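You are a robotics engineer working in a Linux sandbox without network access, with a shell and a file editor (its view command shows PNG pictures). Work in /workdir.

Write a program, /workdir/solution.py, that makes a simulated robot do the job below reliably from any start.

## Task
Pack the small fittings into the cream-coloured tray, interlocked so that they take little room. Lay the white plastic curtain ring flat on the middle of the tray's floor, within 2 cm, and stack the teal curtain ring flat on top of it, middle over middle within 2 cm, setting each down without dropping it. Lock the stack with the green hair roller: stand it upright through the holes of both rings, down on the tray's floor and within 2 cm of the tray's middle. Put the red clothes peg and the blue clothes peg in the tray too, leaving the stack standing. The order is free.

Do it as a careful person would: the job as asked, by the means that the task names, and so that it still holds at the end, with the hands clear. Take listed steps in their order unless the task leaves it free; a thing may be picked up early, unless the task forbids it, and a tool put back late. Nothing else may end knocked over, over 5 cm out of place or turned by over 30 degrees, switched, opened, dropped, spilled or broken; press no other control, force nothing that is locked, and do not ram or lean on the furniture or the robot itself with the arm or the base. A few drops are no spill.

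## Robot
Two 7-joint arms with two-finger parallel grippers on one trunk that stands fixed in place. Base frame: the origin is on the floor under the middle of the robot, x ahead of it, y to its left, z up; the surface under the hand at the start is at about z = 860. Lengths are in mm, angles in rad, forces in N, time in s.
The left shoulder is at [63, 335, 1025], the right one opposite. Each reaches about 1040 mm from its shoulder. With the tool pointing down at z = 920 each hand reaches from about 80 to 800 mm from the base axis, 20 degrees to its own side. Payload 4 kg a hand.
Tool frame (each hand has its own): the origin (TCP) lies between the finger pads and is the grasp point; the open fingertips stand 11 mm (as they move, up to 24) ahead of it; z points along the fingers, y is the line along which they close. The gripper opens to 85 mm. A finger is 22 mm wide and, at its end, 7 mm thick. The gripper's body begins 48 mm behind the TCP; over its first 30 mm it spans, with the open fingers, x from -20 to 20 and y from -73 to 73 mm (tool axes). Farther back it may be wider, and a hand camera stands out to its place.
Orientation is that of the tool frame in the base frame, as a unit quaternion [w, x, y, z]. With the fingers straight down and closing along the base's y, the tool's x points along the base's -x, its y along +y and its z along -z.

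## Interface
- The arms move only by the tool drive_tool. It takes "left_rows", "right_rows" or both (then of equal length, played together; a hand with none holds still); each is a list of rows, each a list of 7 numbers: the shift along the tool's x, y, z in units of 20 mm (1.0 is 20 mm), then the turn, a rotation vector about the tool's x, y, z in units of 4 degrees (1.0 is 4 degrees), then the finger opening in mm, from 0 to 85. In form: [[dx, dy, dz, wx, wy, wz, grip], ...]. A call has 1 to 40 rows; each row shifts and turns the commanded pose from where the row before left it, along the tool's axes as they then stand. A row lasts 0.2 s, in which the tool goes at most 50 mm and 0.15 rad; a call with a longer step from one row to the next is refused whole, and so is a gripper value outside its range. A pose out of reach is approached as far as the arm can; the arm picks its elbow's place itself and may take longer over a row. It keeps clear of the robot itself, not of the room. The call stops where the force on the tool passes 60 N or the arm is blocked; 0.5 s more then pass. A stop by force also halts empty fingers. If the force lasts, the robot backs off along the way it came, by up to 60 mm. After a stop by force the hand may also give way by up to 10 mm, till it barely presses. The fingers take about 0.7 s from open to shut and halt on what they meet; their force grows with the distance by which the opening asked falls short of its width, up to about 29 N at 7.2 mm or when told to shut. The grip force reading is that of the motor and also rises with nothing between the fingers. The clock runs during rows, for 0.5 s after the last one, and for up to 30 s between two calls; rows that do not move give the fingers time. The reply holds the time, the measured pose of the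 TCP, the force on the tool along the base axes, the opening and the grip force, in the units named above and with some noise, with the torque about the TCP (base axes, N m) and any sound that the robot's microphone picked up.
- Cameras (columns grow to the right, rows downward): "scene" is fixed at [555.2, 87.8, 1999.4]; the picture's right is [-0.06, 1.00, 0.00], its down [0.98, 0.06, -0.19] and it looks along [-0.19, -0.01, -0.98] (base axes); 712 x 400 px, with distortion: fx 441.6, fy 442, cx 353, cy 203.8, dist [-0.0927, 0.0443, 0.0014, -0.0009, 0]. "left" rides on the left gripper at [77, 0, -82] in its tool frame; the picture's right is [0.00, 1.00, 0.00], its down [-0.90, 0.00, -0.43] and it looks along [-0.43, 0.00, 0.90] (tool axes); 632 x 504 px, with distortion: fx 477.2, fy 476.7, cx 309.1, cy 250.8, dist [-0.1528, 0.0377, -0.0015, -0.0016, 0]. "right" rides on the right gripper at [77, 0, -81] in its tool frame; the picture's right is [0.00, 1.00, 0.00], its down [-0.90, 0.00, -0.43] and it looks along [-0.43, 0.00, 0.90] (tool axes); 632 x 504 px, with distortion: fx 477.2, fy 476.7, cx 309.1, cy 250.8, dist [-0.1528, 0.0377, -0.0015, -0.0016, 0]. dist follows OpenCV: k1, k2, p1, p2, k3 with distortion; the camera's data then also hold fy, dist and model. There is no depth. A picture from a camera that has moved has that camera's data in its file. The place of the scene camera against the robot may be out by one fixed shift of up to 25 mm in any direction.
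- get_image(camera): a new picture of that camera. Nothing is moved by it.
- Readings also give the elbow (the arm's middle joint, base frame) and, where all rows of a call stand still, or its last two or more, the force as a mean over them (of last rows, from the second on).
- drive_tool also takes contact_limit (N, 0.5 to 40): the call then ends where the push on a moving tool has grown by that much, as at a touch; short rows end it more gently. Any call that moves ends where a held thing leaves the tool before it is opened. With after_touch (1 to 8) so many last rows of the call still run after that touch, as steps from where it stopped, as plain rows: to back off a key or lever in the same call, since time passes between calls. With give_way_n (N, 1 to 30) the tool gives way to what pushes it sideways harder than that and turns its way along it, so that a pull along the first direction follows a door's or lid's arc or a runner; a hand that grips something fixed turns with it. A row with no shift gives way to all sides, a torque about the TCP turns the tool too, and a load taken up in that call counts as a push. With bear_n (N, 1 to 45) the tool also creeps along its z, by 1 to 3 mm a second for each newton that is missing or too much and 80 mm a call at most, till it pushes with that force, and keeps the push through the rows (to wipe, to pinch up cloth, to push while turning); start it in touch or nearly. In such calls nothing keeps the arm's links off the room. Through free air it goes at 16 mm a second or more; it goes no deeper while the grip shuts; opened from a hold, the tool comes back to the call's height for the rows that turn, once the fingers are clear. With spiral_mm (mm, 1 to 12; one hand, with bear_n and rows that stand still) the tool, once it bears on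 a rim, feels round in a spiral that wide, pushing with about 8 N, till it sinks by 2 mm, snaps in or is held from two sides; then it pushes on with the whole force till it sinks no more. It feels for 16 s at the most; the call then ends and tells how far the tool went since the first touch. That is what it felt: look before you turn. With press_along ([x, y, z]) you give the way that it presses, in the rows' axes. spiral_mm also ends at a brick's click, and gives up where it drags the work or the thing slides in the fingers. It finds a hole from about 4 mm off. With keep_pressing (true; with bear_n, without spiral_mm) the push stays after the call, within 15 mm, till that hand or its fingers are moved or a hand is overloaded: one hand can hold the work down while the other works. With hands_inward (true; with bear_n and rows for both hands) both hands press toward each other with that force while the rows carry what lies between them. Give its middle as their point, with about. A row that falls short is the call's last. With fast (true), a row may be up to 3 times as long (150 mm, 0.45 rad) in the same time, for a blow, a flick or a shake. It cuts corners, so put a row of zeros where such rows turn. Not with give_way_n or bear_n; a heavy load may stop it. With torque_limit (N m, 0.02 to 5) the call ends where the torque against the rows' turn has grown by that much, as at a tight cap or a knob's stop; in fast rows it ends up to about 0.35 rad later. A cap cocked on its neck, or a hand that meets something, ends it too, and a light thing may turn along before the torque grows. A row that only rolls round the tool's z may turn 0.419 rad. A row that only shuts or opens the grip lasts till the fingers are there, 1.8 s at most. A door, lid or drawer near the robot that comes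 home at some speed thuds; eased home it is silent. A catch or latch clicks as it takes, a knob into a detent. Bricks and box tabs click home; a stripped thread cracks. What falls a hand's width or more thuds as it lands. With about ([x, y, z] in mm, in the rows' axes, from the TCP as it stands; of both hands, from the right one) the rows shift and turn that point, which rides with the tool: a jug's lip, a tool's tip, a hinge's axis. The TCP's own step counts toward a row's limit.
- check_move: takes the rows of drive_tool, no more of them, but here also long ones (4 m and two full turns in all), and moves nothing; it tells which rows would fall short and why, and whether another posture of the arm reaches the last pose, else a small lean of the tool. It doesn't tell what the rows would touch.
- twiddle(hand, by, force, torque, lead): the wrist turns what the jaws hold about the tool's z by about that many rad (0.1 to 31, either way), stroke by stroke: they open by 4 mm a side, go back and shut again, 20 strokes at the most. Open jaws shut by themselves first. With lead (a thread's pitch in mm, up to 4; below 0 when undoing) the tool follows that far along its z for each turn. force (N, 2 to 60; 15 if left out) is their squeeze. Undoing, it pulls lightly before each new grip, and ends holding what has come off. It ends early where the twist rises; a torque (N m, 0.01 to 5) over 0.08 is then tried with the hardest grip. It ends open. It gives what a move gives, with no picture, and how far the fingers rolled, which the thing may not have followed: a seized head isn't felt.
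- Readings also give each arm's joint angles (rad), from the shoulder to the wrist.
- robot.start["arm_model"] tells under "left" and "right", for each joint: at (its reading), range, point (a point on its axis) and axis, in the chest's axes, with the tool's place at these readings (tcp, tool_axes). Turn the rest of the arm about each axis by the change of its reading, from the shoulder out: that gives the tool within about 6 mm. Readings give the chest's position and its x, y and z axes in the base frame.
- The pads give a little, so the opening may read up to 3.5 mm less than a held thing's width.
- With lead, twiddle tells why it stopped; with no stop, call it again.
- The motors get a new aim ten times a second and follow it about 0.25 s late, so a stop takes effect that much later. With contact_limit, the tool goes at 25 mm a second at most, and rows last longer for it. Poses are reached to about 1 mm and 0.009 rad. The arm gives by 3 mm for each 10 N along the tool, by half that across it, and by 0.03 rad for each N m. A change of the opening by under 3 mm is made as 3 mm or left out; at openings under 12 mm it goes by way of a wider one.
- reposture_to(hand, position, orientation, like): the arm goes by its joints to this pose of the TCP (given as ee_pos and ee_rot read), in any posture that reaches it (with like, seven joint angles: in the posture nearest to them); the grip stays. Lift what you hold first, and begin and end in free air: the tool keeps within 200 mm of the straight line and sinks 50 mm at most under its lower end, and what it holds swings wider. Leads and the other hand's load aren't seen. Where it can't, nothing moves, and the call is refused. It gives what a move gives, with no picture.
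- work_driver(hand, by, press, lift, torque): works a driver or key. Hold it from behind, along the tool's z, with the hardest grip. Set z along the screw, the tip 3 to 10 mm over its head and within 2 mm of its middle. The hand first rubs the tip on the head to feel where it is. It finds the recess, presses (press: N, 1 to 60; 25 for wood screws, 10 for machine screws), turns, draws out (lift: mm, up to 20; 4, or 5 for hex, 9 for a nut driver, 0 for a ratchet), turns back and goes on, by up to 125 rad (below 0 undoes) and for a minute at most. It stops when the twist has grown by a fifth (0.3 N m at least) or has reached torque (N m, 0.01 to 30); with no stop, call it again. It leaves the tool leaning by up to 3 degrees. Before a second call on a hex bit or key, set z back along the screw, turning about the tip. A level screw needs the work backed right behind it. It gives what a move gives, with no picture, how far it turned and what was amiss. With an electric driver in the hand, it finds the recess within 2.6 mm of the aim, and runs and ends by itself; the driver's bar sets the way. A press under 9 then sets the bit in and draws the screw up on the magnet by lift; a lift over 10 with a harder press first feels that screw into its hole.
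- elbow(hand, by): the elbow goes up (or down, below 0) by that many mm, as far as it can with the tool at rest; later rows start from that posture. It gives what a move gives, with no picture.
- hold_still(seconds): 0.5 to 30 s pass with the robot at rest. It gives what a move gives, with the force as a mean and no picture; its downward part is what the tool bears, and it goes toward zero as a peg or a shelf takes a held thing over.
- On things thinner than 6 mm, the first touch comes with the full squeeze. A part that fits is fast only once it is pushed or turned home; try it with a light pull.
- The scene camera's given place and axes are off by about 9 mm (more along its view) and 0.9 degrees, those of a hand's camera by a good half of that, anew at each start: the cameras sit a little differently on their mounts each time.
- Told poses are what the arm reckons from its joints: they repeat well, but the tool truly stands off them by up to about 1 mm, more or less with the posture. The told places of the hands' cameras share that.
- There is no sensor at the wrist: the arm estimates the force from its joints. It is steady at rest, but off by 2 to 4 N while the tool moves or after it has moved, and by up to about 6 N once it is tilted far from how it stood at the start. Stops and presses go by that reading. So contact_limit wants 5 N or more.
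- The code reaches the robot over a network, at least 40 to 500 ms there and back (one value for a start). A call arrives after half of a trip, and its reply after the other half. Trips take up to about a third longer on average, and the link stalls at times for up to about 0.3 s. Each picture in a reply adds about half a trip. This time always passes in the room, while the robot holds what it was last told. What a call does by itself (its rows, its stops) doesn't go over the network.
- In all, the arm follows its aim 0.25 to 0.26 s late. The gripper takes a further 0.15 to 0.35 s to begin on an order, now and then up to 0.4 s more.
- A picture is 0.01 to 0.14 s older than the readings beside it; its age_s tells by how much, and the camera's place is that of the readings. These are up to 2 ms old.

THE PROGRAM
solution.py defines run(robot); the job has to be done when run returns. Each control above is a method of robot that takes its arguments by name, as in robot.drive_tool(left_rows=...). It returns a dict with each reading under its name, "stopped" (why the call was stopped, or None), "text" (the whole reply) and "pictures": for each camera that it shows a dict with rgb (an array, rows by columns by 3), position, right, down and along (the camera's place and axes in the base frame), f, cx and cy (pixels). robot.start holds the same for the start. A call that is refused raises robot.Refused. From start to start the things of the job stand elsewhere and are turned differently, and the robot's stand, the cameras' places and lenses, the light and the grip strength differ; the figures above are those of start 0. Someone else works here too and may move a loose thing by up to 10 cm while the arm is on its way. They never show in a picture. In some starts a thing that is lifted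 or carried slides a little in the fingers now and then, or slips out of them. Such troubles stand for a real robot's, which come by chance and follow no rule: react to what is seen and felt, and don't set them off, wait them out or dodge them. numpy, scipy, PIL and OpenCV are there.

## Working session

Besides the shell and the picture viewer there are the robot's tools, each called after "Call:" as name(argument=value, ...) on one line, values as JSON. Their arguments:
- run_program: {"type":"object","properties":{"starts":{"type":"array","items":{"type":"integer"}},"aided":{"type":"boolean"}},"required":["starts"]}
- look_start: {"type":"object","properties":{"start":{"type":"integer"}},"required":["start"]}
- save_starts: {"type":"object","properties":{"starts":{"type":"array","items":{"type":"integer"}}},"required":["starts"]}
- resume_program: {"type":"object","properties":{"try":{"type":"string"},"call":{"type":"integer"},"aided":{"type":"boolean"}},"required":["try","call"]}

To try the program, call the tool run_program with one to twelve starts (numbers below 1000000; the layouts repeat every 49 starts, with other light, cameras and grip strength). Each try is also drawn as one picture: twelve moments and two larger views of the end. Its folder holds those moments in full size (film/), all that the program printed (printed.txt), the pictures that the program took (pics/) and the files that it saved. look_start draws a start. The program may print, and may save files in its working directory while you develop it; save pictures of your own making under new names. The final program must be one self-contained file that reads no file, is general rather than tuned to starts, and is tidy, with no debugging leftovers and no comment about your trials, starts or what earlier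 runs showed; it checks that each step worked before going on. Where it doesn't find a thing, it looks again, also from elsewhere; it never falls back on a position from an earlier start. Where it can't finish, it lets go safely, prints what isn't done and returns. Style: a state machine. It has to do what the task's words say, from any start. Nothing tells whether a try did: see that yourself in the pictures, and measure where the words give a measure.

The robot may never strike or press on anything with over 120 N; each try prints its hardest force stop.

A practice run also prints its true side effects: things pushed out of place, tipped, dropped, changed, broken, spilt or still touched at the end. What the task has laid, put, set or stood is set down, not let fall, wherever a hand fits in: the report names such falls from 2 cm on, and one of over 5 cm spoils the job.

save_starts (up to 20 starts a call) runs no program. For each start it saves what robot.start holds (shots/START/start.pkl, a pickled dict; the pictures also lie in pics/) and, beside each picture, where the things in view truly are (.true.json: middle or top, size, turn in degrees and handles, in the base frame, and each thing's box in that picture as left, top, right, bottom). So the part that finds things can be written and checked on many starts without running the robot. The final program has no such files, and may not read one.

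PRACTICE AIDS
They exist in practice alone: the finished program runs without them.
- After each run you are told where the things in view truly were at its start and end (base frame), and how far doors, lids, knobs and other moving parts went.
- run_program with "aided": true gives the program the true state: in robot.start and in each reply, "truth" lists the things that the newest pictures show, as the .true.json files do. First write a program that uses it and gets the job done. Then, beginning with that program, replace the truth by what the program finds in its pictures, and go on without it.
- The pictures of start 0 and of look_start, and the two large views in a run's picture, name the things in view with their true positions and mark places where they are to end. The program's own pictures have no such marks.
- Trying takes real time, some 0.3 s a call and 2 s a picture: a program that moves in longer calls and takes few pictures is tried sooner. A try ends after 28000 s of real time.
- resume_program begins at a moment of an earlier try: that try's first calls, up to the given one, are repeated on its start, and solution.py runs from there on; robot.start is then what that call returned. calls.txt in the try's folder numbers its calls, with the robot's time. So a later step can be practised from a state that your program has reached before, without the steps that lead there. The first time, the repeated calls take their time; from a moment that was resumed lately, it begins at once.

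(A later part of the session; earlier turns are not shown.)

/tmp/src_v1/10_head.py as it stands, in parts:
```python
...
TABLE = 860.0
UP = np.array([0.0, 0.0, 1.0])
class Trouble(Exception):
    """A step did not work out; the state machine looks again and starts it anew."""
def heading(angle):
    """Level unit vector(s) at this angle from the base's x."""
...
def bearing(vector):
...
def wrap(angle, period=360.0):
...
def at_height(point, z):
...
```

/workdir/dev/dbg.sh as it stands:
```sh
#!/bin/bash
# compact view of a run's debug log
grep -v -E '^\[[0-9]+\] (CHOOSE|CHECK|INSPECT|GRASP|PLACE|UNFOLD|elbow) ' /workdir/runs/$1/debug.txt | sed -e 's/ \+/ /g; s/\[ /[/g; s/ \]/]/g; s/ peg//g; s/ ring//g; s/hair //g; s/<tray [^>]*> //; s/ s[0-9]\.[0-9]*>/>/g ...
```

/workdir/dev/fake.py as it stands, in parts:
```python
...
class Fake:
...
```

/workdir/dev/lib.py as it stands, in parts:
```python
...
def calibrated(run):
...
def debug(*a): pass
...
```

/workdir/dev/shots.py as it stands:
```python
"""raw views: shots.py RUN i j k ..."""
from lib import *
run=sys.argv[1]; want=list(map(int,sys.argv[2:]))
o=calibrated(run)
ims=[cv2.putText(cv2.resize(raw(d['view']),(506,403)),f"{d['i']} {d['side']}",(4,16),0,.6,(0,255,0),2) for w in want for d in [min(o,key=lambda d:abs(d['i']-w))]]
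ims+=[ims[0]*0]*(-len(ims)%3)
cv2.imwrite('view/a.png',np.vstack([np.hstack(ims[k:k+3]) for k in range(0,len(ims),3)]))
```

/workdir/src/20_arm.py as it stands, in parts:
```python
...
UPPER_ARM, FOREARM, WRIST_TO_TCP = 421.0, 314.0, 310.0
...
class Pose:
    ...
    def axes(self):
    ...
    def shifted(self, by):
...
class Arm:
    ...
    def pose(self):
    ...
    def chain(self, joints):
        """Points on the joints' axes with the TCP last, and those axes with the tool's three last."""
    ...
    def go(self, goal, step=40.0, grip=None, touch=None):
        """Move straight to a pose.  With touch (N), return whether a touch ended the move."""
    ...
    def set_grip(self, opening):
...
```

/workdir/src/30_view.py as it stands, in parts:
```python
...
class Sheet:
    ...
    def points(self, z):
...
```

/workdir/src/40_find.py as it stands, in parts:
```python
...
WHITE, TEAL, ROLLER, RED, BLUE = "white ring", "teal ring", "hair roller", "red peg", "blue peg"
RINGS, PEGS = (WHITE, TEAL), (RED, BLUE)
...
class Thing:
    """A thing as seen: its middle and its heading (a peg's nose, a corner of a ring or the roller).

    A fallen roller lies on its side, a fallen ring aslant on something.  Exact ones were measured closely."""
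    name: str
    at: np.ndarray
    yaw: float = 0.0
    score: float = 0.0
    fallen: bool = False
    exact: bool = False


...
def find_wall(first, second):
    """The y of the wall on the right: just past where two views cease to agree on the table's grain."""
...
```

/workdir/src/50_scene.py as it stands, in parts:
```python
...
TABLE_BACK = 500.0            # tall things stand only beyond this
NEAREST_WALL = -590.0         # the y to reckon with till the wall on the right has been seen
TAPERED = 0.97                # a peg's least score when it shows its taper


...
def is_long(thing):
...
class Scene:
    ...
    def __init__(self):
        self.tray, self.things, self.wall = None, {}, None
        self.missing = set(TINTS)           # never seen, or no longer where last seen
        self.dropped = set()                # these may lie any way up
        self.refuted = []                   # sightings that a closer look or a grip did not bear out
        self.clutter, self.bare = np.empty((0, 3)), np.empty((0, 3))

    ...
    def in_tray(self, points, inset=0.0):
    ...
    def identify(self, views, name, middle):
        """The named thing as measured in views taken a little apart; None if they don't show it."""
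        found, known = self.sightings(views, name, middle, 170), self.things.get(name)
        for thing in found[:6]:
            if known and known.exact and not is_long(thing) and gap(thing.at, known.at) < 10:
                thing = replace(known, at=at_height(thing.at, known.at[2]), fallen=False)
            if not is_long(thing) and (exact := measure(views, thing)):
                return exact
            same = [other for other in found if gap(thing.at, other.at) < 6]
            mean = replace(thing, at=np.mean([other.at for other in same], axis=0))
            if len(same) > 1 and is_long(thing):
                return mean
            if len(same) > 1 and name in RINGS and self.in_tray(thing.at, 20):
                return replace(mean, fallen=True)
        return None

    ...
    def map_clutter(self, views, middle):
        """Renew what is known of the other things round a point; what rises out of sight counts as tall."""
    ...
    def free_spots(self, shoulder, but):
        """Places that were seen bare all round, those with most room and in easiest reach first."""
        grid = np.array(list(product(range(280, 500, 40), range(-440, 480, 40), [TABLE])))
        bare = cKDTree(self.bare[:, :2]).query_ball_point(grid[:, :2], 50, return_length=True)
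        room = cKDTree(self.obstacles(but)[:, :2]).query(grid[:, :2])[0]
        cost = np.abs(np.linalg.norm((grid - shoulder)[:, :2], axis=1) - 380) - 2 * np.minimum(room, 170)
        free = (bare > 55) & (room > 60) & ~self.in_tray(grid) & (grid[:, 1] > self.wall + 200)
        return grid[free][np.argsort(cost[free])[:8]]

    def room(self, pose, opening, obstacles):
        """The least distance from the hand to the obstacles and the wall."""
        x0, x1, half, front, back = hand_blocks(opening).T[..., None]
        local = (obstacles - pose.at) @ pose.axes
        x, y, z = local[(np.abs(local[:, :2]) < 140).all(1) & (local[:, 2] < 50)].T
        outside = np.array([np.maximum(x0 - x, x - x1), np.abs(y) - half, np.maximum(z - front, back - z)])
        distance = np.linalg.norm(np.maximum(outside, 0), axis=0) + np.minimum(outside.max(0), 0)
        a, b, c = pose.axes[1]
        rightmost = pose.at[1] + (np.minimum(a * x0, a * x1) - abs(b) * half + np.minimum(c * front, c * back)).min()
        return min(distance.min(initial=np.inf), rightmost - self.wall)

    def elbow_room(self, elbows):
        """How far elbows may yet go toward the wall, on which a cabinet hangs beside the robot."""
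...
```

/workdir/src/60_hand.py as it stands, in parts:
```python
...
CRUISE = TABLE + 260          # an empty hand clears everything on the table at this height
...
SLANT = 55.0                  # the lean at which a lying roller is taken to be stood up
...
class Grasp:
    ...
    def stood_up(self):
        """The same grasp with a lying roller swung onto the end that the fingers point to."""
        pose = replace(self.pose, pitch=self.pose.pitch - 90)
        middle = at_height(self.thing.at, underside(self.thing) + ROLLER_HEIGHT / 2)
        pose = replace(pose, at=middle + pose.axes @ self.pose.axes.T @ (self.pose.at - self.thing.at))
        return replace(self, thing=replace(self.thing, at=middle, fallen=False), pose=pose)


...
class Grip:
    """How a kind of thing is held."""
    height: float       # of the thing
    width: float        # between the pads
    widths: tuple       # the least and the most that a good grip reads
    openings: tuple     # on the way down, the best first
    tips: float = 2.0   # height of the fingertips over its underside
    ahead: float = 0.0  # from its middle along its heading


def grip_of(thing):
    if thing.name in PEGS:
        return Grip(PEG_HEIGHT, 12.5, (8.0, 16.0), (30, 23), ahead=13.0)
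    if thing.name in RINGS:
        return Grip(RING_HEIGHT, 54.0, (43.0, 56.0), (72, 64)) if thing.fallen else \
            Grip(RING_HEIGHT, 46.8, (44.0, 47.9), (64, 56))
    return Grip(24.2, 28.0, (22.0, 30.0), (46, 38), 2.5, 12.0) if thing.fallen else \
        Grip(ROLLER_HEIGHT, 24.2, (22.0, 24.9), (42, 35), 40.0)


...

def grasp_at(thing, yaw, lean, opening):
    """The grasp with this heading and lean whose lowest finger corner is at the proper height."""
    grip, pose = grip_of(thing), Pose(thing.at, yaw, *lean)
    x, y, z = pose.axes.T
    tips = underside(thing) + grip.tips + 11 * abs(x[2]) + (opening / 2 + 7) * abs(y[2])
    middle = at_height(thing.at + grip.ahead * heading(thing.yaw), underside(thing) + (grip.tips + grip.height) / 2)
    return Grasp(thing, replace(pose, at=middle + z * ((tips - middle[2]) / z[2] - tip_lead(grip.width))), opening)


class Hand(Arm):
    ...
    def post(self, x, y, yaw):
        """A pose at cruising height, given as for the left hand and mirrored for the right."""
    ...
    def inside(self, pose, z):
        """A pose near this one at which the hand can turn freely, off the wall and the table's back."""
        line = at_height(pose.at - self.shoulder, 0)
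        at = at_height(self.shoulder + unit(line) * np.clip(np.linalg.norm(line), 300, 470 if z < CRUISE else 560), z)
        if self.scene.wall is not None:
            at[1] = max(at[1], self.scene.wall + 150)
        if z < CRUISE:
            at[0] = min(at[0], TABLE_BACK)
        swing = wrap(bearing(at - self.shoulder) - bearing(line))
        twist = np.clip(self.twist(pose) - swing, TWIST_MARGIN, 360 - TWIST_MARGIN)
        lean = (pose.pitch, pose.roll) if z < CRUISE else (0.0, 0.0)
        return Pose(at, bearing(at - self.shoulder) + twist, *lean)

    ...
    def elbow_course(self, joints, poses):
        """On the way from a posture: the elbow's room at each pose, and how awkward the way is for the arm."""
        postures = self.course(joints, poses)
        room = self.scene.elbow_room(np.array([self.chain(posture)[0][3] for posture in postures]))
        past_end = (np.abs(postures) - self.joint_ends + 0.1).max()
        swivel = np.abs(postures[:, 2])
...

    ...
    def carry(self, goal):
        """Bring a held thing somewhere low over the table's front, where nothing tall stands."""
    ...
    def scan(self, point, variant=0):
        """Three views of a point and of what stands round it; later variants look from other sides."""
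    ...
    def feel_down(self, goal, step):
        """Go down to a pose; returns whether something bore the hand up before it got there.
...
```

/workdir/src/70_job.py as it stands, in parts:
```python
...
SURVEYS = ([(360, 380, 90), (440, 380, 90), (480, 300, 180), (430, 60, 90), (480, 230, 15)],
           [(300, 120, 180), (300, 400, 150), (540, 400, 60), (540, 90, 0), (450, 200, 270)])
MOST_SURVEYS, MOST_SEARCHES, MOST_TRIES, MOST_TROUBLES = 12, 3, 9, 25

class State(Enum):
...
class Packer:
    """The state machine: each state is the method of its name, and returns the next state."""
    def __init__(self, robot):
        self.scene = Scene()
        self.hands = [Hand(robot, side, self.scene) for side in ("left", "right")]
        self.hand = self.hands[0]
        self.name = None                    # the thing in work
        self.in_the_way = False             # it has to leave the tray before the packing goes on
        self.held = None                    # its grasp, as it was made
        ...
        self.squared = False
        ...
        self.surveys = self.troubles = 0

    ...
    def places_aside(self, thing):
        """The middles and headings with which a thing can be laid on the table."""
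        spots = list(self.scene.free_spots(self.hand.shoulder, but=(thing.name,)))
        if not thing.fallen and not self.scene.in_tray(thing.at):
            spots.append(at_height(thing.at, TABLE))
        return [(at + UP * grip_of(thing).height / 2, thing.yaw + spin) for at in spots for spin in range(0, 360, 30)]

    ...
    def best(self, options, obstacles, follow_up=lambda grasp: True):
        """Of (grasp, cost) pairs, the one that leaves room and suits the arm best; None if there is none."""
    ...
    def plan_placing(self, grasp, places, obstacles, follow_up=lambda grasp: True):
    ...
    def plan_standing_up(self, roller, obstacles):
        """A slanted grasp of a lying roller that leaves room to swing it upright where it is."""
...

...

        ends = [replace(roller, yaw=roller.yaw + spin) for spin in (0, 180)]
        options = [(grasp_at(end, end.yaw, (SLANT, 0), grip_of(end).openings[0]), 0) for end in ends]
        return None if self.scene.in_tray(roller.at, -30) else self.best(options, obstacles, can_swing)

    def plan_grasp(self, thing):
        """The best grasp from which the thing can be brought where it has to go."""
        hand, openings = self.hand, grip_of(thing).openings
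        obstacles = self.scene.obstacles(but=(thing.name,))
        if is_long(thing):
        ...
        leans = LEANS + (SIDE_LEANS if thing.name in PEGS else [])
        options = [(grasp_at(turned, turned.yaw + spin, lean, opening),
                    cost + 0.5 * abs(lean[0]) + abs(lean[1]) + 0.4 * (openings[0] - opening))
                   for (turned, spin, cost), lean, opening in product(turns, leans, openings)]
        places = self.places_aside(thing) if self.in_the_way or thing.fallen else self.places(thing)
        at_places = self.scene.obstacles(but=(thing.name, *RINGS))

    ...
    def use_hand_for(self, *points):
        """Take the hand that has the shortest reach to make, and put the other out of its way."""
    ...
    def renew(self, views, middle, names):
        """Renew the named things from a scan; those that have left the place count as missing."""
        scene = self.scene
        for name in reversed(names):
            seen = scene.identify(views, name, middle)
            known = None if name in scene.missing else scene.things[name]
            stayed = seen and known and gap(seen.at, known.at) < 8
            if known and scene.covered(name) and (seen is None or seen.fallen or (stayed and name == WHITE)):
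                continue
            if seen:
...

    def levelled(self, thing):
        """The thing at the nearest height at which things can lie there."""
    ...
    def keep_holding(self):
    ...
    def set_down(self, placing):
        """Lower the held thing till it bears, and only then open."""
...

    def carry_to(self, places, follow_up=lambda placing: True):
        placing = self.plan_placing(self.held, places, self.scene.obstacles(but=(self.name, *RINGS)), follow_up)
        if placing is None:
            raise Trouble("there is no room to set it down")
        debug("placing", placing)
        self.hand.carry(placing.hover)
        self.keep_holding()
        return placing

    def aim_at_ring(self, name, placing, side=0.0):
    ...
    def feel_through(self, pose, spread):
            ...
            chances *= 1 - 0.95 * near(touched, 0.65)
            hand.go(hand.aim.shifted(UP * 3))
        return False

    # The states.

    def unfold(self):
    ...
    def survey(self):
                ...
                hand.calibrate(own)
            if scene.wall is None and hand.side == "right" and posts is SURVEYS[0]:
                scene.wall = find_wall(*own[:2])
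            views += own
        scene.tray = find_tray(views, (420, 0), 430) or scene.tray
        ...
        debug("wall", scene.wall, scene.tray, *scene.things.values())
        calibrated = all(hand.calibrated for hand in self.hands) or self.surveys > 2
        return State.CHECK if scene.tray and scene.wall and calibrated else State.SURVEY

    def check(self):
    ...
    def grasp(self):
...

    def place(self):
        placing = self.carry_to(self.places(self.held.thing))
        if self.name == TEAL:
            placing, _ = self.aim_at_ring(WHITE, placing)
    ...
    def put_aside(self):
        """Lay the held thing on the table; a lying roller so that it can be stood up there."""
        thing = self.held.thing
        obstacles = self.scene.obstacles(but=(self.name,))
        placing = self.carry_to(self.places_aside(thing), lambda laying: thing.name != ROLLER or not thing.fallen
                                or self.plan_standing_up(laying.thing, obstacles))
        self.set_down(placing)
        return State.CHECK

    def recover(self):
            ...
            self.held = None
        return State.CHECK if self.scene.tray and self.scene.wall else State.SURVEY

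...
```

View /workdir/view/a.png

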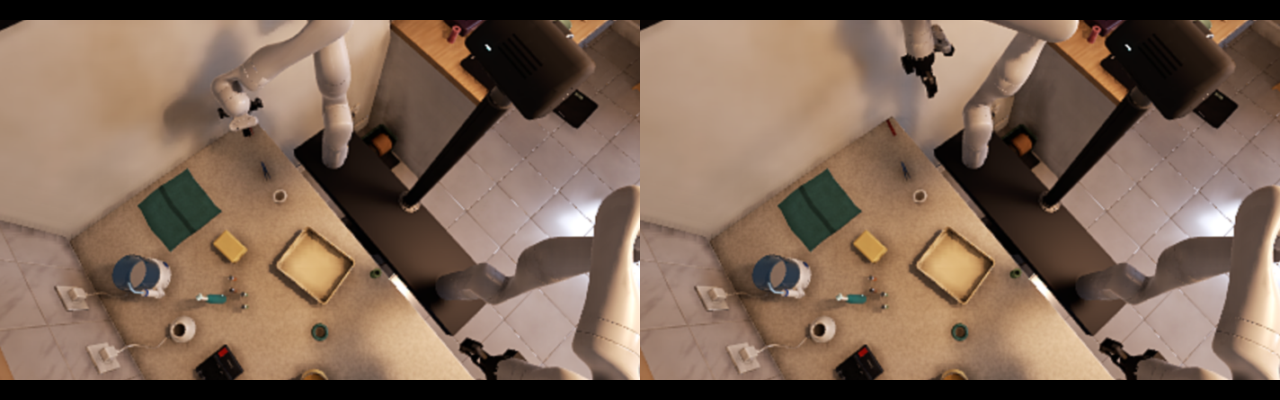

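```bash
cd /workdir && python3 - <<'E'
p='src/50_scene.py'; s=open(p).read()
a=s.index('        return min(distance.min(initial=np.inf), rightmost - self.wall)')
s=s[:a]+'''        wrist = pose.at - WRIST_TO_TCP * pose.axes[:, 2]
        return min(distance.min(initial=np.inf), rightmost - self.wall, self.from_cabinet(wrist) - 105)

    def from_cabinet(self, points):
        """How far points are from the cabinet that hangs on the wall beside the robot."""
        return np.linalg.norm(np.maximum(points[..., :2] - CABINET - (0, self.wall), 0), axis=-1)

    def forearm_room(self, elbows, wrists):
        """How far forearms may yet go toward the wall and its cabinet."""
        return np.min([elbows[:, 1] - self.wall - 135] +
                      [self.from_cabinet(elbows + part * (wrists - elbows)) - girth
                       for part, girth in ((0.0, 131), (0.3, 85), (0.55, 70), (0.8, 70))], axis=0)
'''
s=s.replace('''NEAREST_WALL = -590.0         # the y to reckon with till the wall on the right has been seen
''','''NEAREST_WALL = -590.0         # the y to reckon with till the wall on the right has been seen
CABINET = (85.0, 112.0)       # the most x of the cabinet on that wall, and its depth
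''')
s=s.replace('''        self.tray, self.things, self.wall = None, {}, None
''','''        self.tray, self.things = None, {}
        self.wall, self.wall_seen = NEAREST_WALL, False
''')
s=s.replace('"""The least distance from the hand to the obstacles and the wall."""','"""The least distance from the hand to the obstacles, the wall and its cabinet."""')
open(p,'w').write(s)
p='src/60_hand.py'; s=open(p).read()
s=s.replace('''        if self.scene.wall is not None:
            at[1] = max(at[1], self.scene.wall + 150)
        if z < CRUISE:
            at[0] = min(at[0], TABLE_BACK)
''','''        at[:2] = np.clip(at[:2], (220, self.scene.wall + 150), (TABLE_BACK if z < CRUISE else np.inf, np.inf))
''')
s=s.replace('''        room = self.scene.elbow_room(np.array([self.chain(posture)[0][3] for posture in postures]))
''','''        points = np.array([self.chain(posture)[0] for posture in postures])
        room = self.scene.forearm_room(points[:, 3], points[:, 5])
''')
s=s.replace("the elbow's room at each pose","the forearm's room at each pose")
open(p,'w').write(s)
p='src/70_job.py'; s=open(p).read()
s=s.replace('''            if scene.wall is None and hand.side == "right" and posts is SURVEYS[0]:
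                scene.wall = find_wall(*own[:2])
''','''            if hand.side == "right" and posts is SURVEYS[0] and not scene.wall_seen and (wall := find_wall(*own[:2])):
                scene.wall, scene.wall_seen = wall, True
''')
s=s.replace('''        calibrated = all(hand.calibrated for hand in self.hands) or self.surveys > 2
        return State.CHECK if scene.tray and scene.wall and calibrated else State.SURVEY
''','''        ready = scene.wall_seen and all(hand.calibrated for hand in self.hands)
        return State.CHECK if scene.tray and (ready or self.surveys > 2) else State.SURVEY
''')
s=s.replace("State.CHECK if self.scene.tray and self.scene.wall else State.SURVEY","State.CHECK if self.scene.tray else State.SURVEY")
open(p,'w').write(s)
E
grep -n "wall" src/*.py | grep -v '"""' | cut -c1-150; dev/dbg.sh 017_start26 210 | sed -n '/dropping roller/,$p' | head -14; dev/py dev/shots.py 017_start21 328 338 416; cp view/a.png view/b.png; dev/py - <<'E'
from lib import *
for run,idx in (('017_start21',(328,364,416,494,520)),):
    for d in calibrated(run):
        if any(abs(d['i']-i)<2 for i in idx): print(d['i'],[(t['name'][:6],t['centre'],t['yaw'],t['tilt']) for t in d['truth'] if 'roller' in t['name'] or 'ring' in t['name'] or 'clothes' in t['name']])
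E
```

```text
src/40_find.py:349:def find_wall(first, second):
src/50_scene.py:7:NEAREST_WALL = -590.0         # the y to reckon with till the wall on the right has been seen
src/50_scene.py:8:CABINET = (85.0, 112.0)       # the most x of the cabinet on that wall, and its depth
src/50_scene.py:33:        level = np.concatenate([np.r_[square, square[:, ::-1]] * (TRAY_HALF + wall) for wall in (-3, 3)])
src/50_scene.py:54:        self.wall, self.wall_seen = NEAREST_WALL, False
src/50_scene.py:109:        points = points[(points[:, 0] > TABLE_FRONT) & (points[:, 1] > self.wall + 30)]
src/50_scene.py:142:        free = (bare > 55) & (room > 60) & ~self.in_tray(grid) & (grid[:, 1] > self.wall + 200)
src/50_scene.py:155:        return min(distance.min(initial=np.inf), rightmost - self.wall, self.from_cabinet(wrist) - 105)
src/50_scene.py:159:        return np.linalg.norm(np.maximum(points[..., :2] - CABINET - (0, self.wall), 0), axis=-1)
src/50_scene.py:163:        return np.min([elbows[:, 1] - self.wall - 135] +
src/60_hand.py:113:        at[:2] = np.clip(at[:2], (220, self.scene.wall + 150), (TABLE_BACK if z < CRUISE else np.inf, np.inf))
src/70_job.py:354:            if hand.side == "right" and posts is SURVEYS[0] and not scene.wall_seen and (wall := find_wall(*own[:2])):
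src/70_job.py:355:                scene.wall, scene.wall_seen = wall, True
src/70_job.py:361:        debug("wall", scene.wall, scene.tray, *scene.things.values())
src/70_job.py:362:        ready = scene.wall_seen and all(hand.calibrated for hand in self.hands)
[303] dropping roller ([353.8 20.4 1014.4] y103 p-0 r-0)
[305] trouble the held thing left the tool
[305] RECOVER roller
[315] tray <red [402.2 -21.2 870.] y238> <blue [312.1 64.3 870.] y228> <teal [353.4 27. 882.] y108> <white [351.5 20.7 870.] y102> <roller [350.3 -31.4 876.] y178 s0.88 fallen> 
[329] grasp <roller [344. -30.2 876.1] y-164 s0.89 fallen> ([334.9 -32.8 891.7] y-164 p-10 r0) o38 room-0
[333] width 28.10
[334] PUT_ASIDE roller
[334] trouble there is no room to set it down
[334] RECOVER roller
[336] PUT_ASIDE roller
[336] trouble there is no room to set it down
[336] RECOVER roller
[338] PUT_ASIDE roller
[338] trouble there is no room to set it down
328 [('curtai', [328.0, 68.0, 870.0], -81.0, 0), ('curtai', [315.0, 71.0, 882.0], -19.0, 0), ('hair r', [375.0, 80.0, 876.0], -132.0, 90), ('clothe', [296.0, 23.0, 870.0], 144.0, 0), ('clothe', [366.0, 121.0, 870.0], 152.0, 0)]
363 [('curtai', [326.0, 65.0, 870.0], -86.0, 0), ('curtai', [313.0, 69.0, 882.0], -23.0, 0), ('hair r', [377.0, 79.0, 876.0], -121.0, 90), ('clothe', [296.0, 23.0, 870.0], 144.0, 0), ('clothe', [366.0, 122.0, 870.0], 152.0, 0)]
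365 [('curtai', [326.0, 65.0, 870.0], -86.0, 0), ('curtai', [313.0, 69.0, 882.0], -23.0, 0), ('hair r', [377.0, 79.0, 876.0], -121.0, 90), ('clothe', [296.0, 23.0, 870.0], 144.0, 0), ('clothe', [366.0, 122.0, 870.0], 152.0, 0)]
415 [('curtai', [325.0, 64.0, 870.0], -85.0, 0), ('curtai', [313.0, 68.0, 882.0], -23.0, 0), ('hair r', [379.0, 79.0, 876.0], -121.0, 90), ('clothe', [296.0, 23.0, 870.0], 144.0, 0), ('clothe', [365.0, 121.0, 870.0], 152.0, 0)]
417 [('curtai', [325.0, 64.0, 870.0], -85.0, 0), ('curtai', [313.0, 68.0, 882.0], -23.0, 0), ('hair r', [379.0, 79.0, 876.0], -121.0, 90), ('clothe', [296.0, 23.0, 870.0], 144.0, 0), ('clothe', [365.0, 121.0, 870.0], 152.0, 0)]
493 [('curtai', [326.0, 64.0, 870.0], -85.0, 0), ('curtai', [315.0, 67.0, 882.0], -23.0, 0), ('hair r', [393.0, 82.0, 876.0], -138.0, 90), ('clothe', [296.0, 23.0, 870.0], 143.0, 0), ('clothe', [371.0, 132.0, 870.0], 164.0, 0)]
495 [('curtai', [326.0, 64.0, 870.0], -85.0, 0), ('curtai', [315.0, 67.0, 882.0], -23.0, 0), ('hair r', [393.0, 82.0, 876.0], -138.0, 90), ('clothe', [296.0, 23.0, 870.0], 143.0, 0), ('clothe', [371.0, 132.0, 870.0], 164.0, 0)]
519 [('curtai', [326.0, 64.0, 870.0], -85.0, 0), ('curtai', [314.0, 67.0, 882.0], -23.0, 0), ('hair r', [395.0, 81.0, 876.0], -139.0, 90), ('clothe', [296.0, 23.0, 870.0], 143.0, 0), ('clothe', [369.0, 131.0, 870.0], 165.0, 0)]
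521 [('curtai', [326.0, 64.0, 870.0], -85.0, 0), ('curtai', [314.0, 67.0, 882.0], -23.0, 0), ('hair r', [395.0, 81.0, 876.0], -139.0, 90), ('clothe', [296.0, 23.0, 870.0], 143.0, 0), ('clothe', [369.0, 131.0, 870.0], 165.0, 0)]
```

View /workdir/view/b.png

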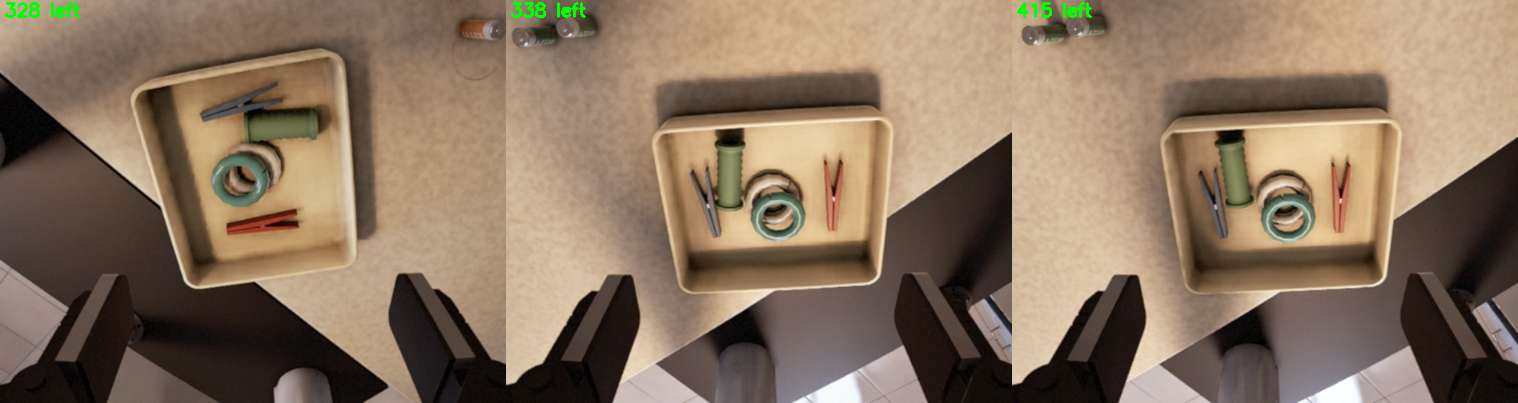

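```bash
cd /workdir && cat > dev/t.py <<'E'
from fake import *
f=Fake(26); P=Packer(f); sc=P.scene; sc.wall=-640; sc.tray=Thing('tray',np.array([0,2000,864.]))
for hand in P.hands:
    P.hand=hand; print(hand.side)
    for x in range(560,239,-40):
        row=[]
        for y in (range(560,-161,-40) if hand.side=='left' else range(160,-561,-40)):
            n=sum(bool(P.plan_standing_up(Thing(ROLLER,np.array([x,y,872.1]),yaw,fallen=True),np.empty((0,3)))) for yaw in range(0,180,15))
            row.append(f'{n:2d}' if n else ' .')
        print(x,' '.join(row))
E
time dev/py dev/t.py
```

```text
left
560  4  4  5  5  6  5  5  5  5  5  4  4  3  3  2  2  .  .  .
520  5  6  5  5  4  5  5  4  5  5  6  5  5  4  3  2  1  1  .
480  5  4  4  4  4  4  5  4  4  4  4  5  5  5  4  3  3  1  .
440  5  4  4  5  4  4  4  4  5  5  4  4  5  6  5  5  3  2  2
400  5  5  4  .  .  .  .  .  .  3  4  5  4  4  5  5  4  3  2
360  4  .  .  .  .  .  .  .  .  .  .  4  5  5  4  6  5  4  3
320  .  .  .  .  .  .  .  .  .  .  .  .  3  5  4  5  5  5  3
280  .  .  .  .  .  .  .  .  .  .  .  .  .  4  5  4  5  5  4
240  .  .  .  .  .  .  .  .  .  .  .  .  .  .  4  4  4  6  4
right
560  .  .  .  2  2  3  3  4  4  5  5  3  4  .  .  .  .  .  .
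520  .  1  1  2  3  4  5  5  6  5  5  4  4  .  .  .  .  .  .
480  .  1  3  3  4  5  5  5  4  4  4  4  4  .  .  .  .  .  .
440  2  2  3  5  5  6  5  4  4  5  5  3  3  .  .  .  .  .  .
400  2  3  4  5  5  4  4  5  4  3  .  .  .  .  .  .  .  .  .
360  3  4  5  6  4  5  5  4  .  .  .  .  .  .  .  .  .  .  .
320  3  5  5  5  4  5  3  .  .  .  .  .  .  .  .  .  .  .  .
280  4  5  5  3  5  4  .  .  .  .  .  .  .  .  .  .  .  .  .
240  4  6  4  4  4  .  .  .  .  .  .  .  .  .  .  .  .  .  .
real	0m8.437s
user	0m8.189s
sys	0m0.089s
```

```bash
cd /workdir && python3 - <<'E'
def sub(p,*pairs):
    s=open(p).read()
    for a,b in pairs:
        assert s.count(a)==1,(p,a,s.count(a))
        s=s.replace(a,b)
    open(p,'w').write(s)
sub('src/40_find.py',
('''    """A thing as seen: its middle and its heading (a peg's nose, a corner of a ring or the roller).

    A fallen roller lies on its side, a fallen ring aslant on something.  Exact ones were measured closely."""''',
'''    """A thing as seen: its middle and its heading (a peg's nose, a corner of a ring or the roller).

    A fallen roller lies on its side, headed toward its top; a fallen ring lies aslant on something.
    Exact ones were measured closely."""'''))
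sub('src/50_scene.py',
('''            if len(same) > 1 and is_long(thing):
                return mean
''','''            if len(same) > 1 and name == ROLLER and thing.fallen and known:
                top = known.yaw if known.fallen else bearing(mean.at - known.at)
                return replace(mean, yaw=top + wrap(mean.yaw - top, 180))
            if len(same) > 1 and is_long(thing):
                return mean
'''),
('''        """Places that were seen bare all round, those with most room and in easiest reach first."""
        grid = np.array(list(product(range(280, 500, 40), range(-440, 480, 40), [TABLE])))
''','''        """Places in easy reach that were seen bare all round, those with most room first."""
        grid = np.array(list(product(range(320, 500, 40), range(-440, 520, 40), [TABLE])))
'''),
('''        cost = np.abs(np.linalg.norm((grid - shoulder)[:, :2], axis=1) - 380) - 2 * np.minimum(room, 170)
        free = (bare > 55) & (room > 60) & ~self.in_tray(grid) & (grid[:, 1] > self.wall + 200)
        return grid[free][np.argsort(cost[free])[:8]]
''','''        stretch = np.abs(np.linalg.norm((grid - shoulder)[:, :2], axis=1) - 435)
        free = (bare > 55) & (room > 60) & (stretch < 80) & ~self.in_tray(grid) & (grid[:, 1] > self.wall + 200)
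        return grid[free][np.argsort((0.3 * stretch - np.minimum(room, 170))[free])[:12]]
'''))
sub('src/60_hand.py',
('''    height: float       # of the thing
    width: float        # between the pads
    widths: tuple       # the least and the most that a good grip reads
    openings: tuple     # on the way down, the best first
    tips: float = 2.0   # height of the fingertips over its underside
    ahead: float = 0.0  # from its middle along its heading
''','''    height: float           # of the thing
    width: float            # between the pads
    widths: tuple           # the least and the most that a good grip reads
    openings: tuple         # on the way down, the best first
    tips: float = 2.0       # height of the fingertips over its underside
    aheads: tuple = (0,)    # places from its middle along its heading
'''),
("(30, 23), ahead=13.0)","(30, 23), aheads=(13,))"),
("Grip(24.2, 28.0, (22.0, 30.0), (46, 38), 2.5, 12.0)","Grip(24.2, 28.0, (23.5, 30.0), (46, 38), 2.5, (0, 11, -11, 21, -21))"),
("def grasp_at(thing, yaw, lean, opening):","def grasp_at(thing, yaw, lean, opening, ahead=0.0):"),
("thing.at + grip.ahead * heading(thing.yaw)","thing.at + ahead * heading(thing.yaw)"),
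("swung onto the end that the fingers point to.","swung onto its foot, which the fingers point to."))
sub('src/70_job.py',
("MOST_TROUBLES = 12, 3, 9, 25","MOST_TROUBLES = 12, 3, 12, 30"),
('''        spots = list(self.scene.free_spots(self.hand.shoulder, but=(thing.name,)))
        if not thing.fallen and not self.scene.in_tray(thing.at):
            spots.append(at_height(thing.at, TABLE))
''','''        spots = self.scene.free_spots(self.hand.shoulder, but=(thing.name,))
'''),
('''        ends = [replace(roller, yaw=roller.yaw + spin) for spin in (0, 180)]
        options = [(grasp_at(end, end.yaw, (SLANT, 0), grip_of(end).openings[0]), 0) for end in ends]
        return None if self.scene.in_tray(roller.at, -30) else self.best(options, obstacles, can_swing)
''','''        slanted = grasp_at(roller, roller.yaw, (SLANT, 0), grip_of(roller).openings[0], 12.0)
        return None if self.scene.in_tray(roller.at, -30) else self.best([(slanted, 0)], obstacles, can_swing)
'''),
("        hand, openings = self.hand, grip_of(thing).openings\n","        hand, grip = self.hand, grip_of(thing)\n"),
('''        options = [(grasp_at(turned, turned.yaw + spin, lean, opening),
                    cost + 0.5 * abs(lean[0]) + abs(lean[1]) + 0.4 * (openings[0] - opening))
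                   for (turned, spin, cost), lean, opening in product(turns, leans, openings)]
''','''        options = [(grasp_at(turned, turned.yaw + spin, lean, opening, ahead),
                    cost + 0.5 * abs(lean[0]) + abs(lean[1]) + 0.4 * (grip.openings[0] - opening) + 0.2 * abs(ahead))
                   for (turned, spin, cost), lean, opening, ahead in product(turns, leans, grip.openings, grip.aheads)]
'''),
('''    def carry_to(self, places, follow_up=lambda placing: True):
        placing = self.plan_placing(self.held, places, self.scene.obstacles(but=(self.name, *RINGS)), follow_up)
        if placing is None:
            raise Trouble("there is no room to set it down")
        debug("placing", placing)
        self.hand.carry(placing.hover)
        self.keep_holding()
        return placing
''','''    def carry_to(self, placing):
        debug("placing", placing)
        self.hand.carry(placing.hover)
        self.keep_holding()

    def carry_to_tray(self):
        obstacles = self.scene.obstacles(but=(self.name, *RINGS))
        placing = self.plan_placing(self.held, self.places(self.held.thing), obstacles)
        if placing is None:
            raise Trouble("there is no room to set it down")
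        self.carry_to(placing)
        return placing
'''),
('''    def place(self):
        placing = self.carry_to(self.places(self.held.thing))
''','''    def place(self):
        placing = self.carry_to_tray()
'''),
('''        hand = self.hand
        placing = self.carry_to(self.places(self.held.thing))
''','''        hand, placing = self.hand, self.carry_to_tray()
'''),
('''        """Lay the held thing on the table; a lying roller so that it can be stood up there."""
        thing = self.held.thing
        obstacles = self.scene.obstacles(but=(self.name,))
        placing = self.carry_to(self.places_aside(thing), lambda laying: thing.name != ROLLER or not thing.fallen
                                or self.plan_standing_up(laying.thing, obstacles))
        self.set_down(placing)
''','''        """Lay the held thing on the table, or else back; a lying roller so that it can be stood up there."""
        held, placing = self.held, None
        places, obstacles = self.places_aside(held.thing), self.scene.obstacles(but=(self.name,))
        if self.name == ROLLER and held.thing.fallen:
            placing = self.plan_placing(held, places, obstacles, lambda laid: self.plan_standing_up(laid.thing, obstacles))
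        placing = placing or self.plan_placing(held, places, obstacles) or held
        self.carry_to(placing)
        self.set_down(placing)
'''),
('''            hand.go(hand.aim.shifted(UP * 3))
        width, (least''','''            hand.go(hand.aim.shifted(UP * 3))
            hand.set_grip(grip_of(grasp.thing).width + 2)
            if hand.feel_down(grasp.pose, 1.5):
                hand.go(hand.aim.shifted(UP * 3))
        width, (least'''),
('''        scene = self.scene
        for _ in range(3):
            aimed = scene.things[self.name].at
            self.use_hand_for(aimed, scene.tray.at)
''','''        scene = self.scene
        for _ in range(3):
            aimed = scene.things[self.name].at
            self.use_hand_for(aimed, scene.tray.at)
            if self.in_the_way or scene.things[self.name].fallen:
                self.find_free_spots()
'''),
('''    def levelled(self, thing):''','''    def find_free_spots(self):
        """Look over the table in front of the hand till there is room to put something aside."""
        for x, y in ((440, 330), (440, 130), (380, -20)):
            if len(self.scene.free_spots(self.hand.shoulder, but=(self.name,))) < 4:
                middle = at_height(self.hand.post(x, y, 0).at, TABLE)
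                self.scene.map_clutter(self.hand.scan(middle), middle)

    def levelled(self, thing):'''))
E
grep -n "def set_down" -A18 src/70_job.py | head -5; dev/dbg.sh 017_start27 200 | sed -n '/dropping white/,$p' | grep -v -E "RECOVER|pinch|width|set down" | cut -c1-190 | head -30
```

```text
249:    def set_down(self, placing):
250-        """Lower the held thing till it bears, and only then open."""
251-        hand, pose = self.hand, placing.pose
252-        self.failed.append(pose)
253-        if not hand.feel_down(pose.shifted(UP * 12), 5.0):
[233] dropping white ([344. -218.2 973.7] y175 p0 r0)
[235] trouble the held thing left the tool
[245] tray <blue [408.8 -80.6 870.] y-164> <red [383.2 28.9 870.] y-169> 
[255] grasp <white [348.9 -212.3 866.] y354> ([348.9 -212.3 883.3] y-66 p0 r0) o64 room38
[260] placing <white [395.2 -25.5 870.] y20> ([395.6 -25.8 887.7] y-40 p0 r0) o56 room12
[278] tray <white [396.7 -25.3 870.] y20> <blue [411.1 -80.1 870.] y-164> <red [384.4 28.9 870.] y14> 
[292] grasp <teal [512.4 143. 866.] y203> ([512.4 143. 883.3] y143 p0 r0) o64 room15
[297] placing <teal [396.7 -25.3 882.] y200> ([397.4 -25.8 898.8] y140 p0 r0) o56 room20
[299] dropping teal ([431.3 57.5 972.2] y141 p-0 r-0)
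[301] trouble the held thing left the tool
[311] tray <white [396.7 -25.3 870.] y20> <blue [407.2 -80.1 870.] y-164> <teal [424.5 23.5 878.4] y159> <red [384.4 28.9 870.] y14> 
[330] grasp <teal [425.6 22.6 870.] y160 s0.77 fallen> ([425.6 22.6 885.9] y-140 p0 r0) o64 room-1
[335] PUT_ASIDE teal
[335] placing <teal [360. 280. 866.] y190 s0.77 fallen> ([360.3 280.7 883.3] y-110 p0 r0) o63 room811
[352] tray <white [395.8 -26.4 870.] y20> <blue [408.3 -81.6 870.] y-164> <red [381.5 24.9 870.] y-175> 
[362] grasp <teal [362.6 280.1 866.] y189> ([362.6 280.1 883.3] y69 p0 r0) o64 room65
[367] placing <teal [395.8 -26.4 882.] y200> ([395.8 -26.2 899.9] y80 p0 r0) o56 room22
[372] aim [-1. -0.3 0.] 0.08
[387] tray <white [394.8 -26.7 870.] y20> <blue [409.3 -80.7 870.] y-164> <teal [395. -25.3 882.] y200> <red [381.9 25.4 870.] y-179> 
[387] SQUARE roller
[413] tray <white [394.9 -26. 870.] y200> <blue [408.1 -81. 870.] y-165> <teal [394.3 -26. 882.] y199> <red [381.7 25.5 870.] y-179> 
[423] grasp <roller [261.3 116.5 891.] y19> ([261.3 116.5 923.9] y139 p0 r0) o42 room12
[431] grasp <roller [261.1 115.8 891.] y41> ([261.1 115.8 923.9] y161 p0 r0) o42 room11
[439] grasp <roller [260.7 115.1 891.] y53> ([260.7 115.1 923.9] y173 p0 r0) o42 room11
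[444] INSERT roller
[444] placing <roller [394.3 -26. 895.] y439> ([394.3 -26. 927.9] y-161 p0 r0) o33 room61
[446] dropping roller ([304. 69.1 1013.4] y-178 p-0 r0)
[448] trouble the held thing left the tool
[458] tray <white [394.9 -26. 870.] y200> <blue [407.8 -81.6 870.] y-164> <teal [394.1 -25.9 882.] y200> <red [381.7 24.7 870.] y-177> 
[476] grasp <roller [289.5 118.2 891.] y-3> ([289.5 118.2 923.9] y117 p0 r0) o42 room18
```

```bash
cd /workdir; ls; ls src dev runs; wc -l src/*.py; cat dev/build.sh; cat dev/drop.py
```

```text
__pycache__
dev
pics
runs
shots
solution.py
src
start0
view
dev:
base.py
build.sh
cam.py
collect.py
crops.py
data.py
dbg.sh
drop.py
fake.py
held.py
idtest.py
ik.py
lg.py
lib.py
mont.py
mounts.pkl
pegfeat.py
pegset.py
py
rec.py
rel.py
replay.py
sets.py
shots.py
summ.py
t.py
white.py

runs:
003_start0
004_start0
005_start0
006_start0
007_start0
008_start12
008_start6
009_start12
010_start12
010_start15
010_start18
010_start23
010_start25
010_start8
011_start0
011_start25
012_start0
012_start12
012_start25
012_start6
013_start1
013_start16
013_start2
013_start3
013_start4
013_start6
014_start3
015_start13
015_start22
015_start4
015_start7
016_start10
016_start11
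016_start14
016_start17
016_start19
016_start20
016_start5
016_start9
017_start10
017_start21
017_start24
017_start26
017_start27
017_start28

src:
10_head.py
20_arm.py
30_view.py
40_find.py
50_scene.py
60_hand.py
70_job.py
   56 src/10_head.py
  191 src/20_arm.py
  162 src/30_view.py
  391 src/40_find.py
  168 src/50_scene.py
  217 src/60_hand.py
  574 src/70_job.py
 1759 total
#!/bin/bash
cd /workdir; cat src/*.py > solution.py
[ "$1" = rec ] && cat dev/rec.py >> solution.py
[ -n "$2" ] && cat "$2" >> solution.py
python3 -m py_compile solution.py && wc -l solution.py
import random as _random
SALT, CHANCE = "a", {RED: .3, BLUE: .3, WHITE: .3, TEAL: .4, ROLLER: .8}
def _run(rec):
    rng = _random.Random(str(rec.start['left_ee_pos']) + SALT)
    packer = Packer(rec)
    plan = {name: rng.randint(0, 3) for name in ORDER if rng.random() < CHANCE[name]}
    debug("plan", str(plan))
    orig = Arm.drive
    def drive(self, rows, **options):
        name = packer.name
        if packer.held and name in plan and not options and any(abs(x) > 1e-9 for r in rows for x in r[:6]):
            plan[name] -= 1
            if plan[name] < 0:
                del plan[name]
                orig(self, rows[:rng.randint(1, len(rows))])
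                debug("dropping", name, self.pose)
                orig(self, [[0] * 6 + [min(85, self.width + 14)]] * 2)
                orig(self, [[0] * 6 + [0]] * 2)
                self.reading = dict(self.reading, stopped="the held thing left the tool")
                return
        orig(self, rows, **options)
    Arm.drive = drive
    try: packer.run()
    finally: Arm.drive = orig
```

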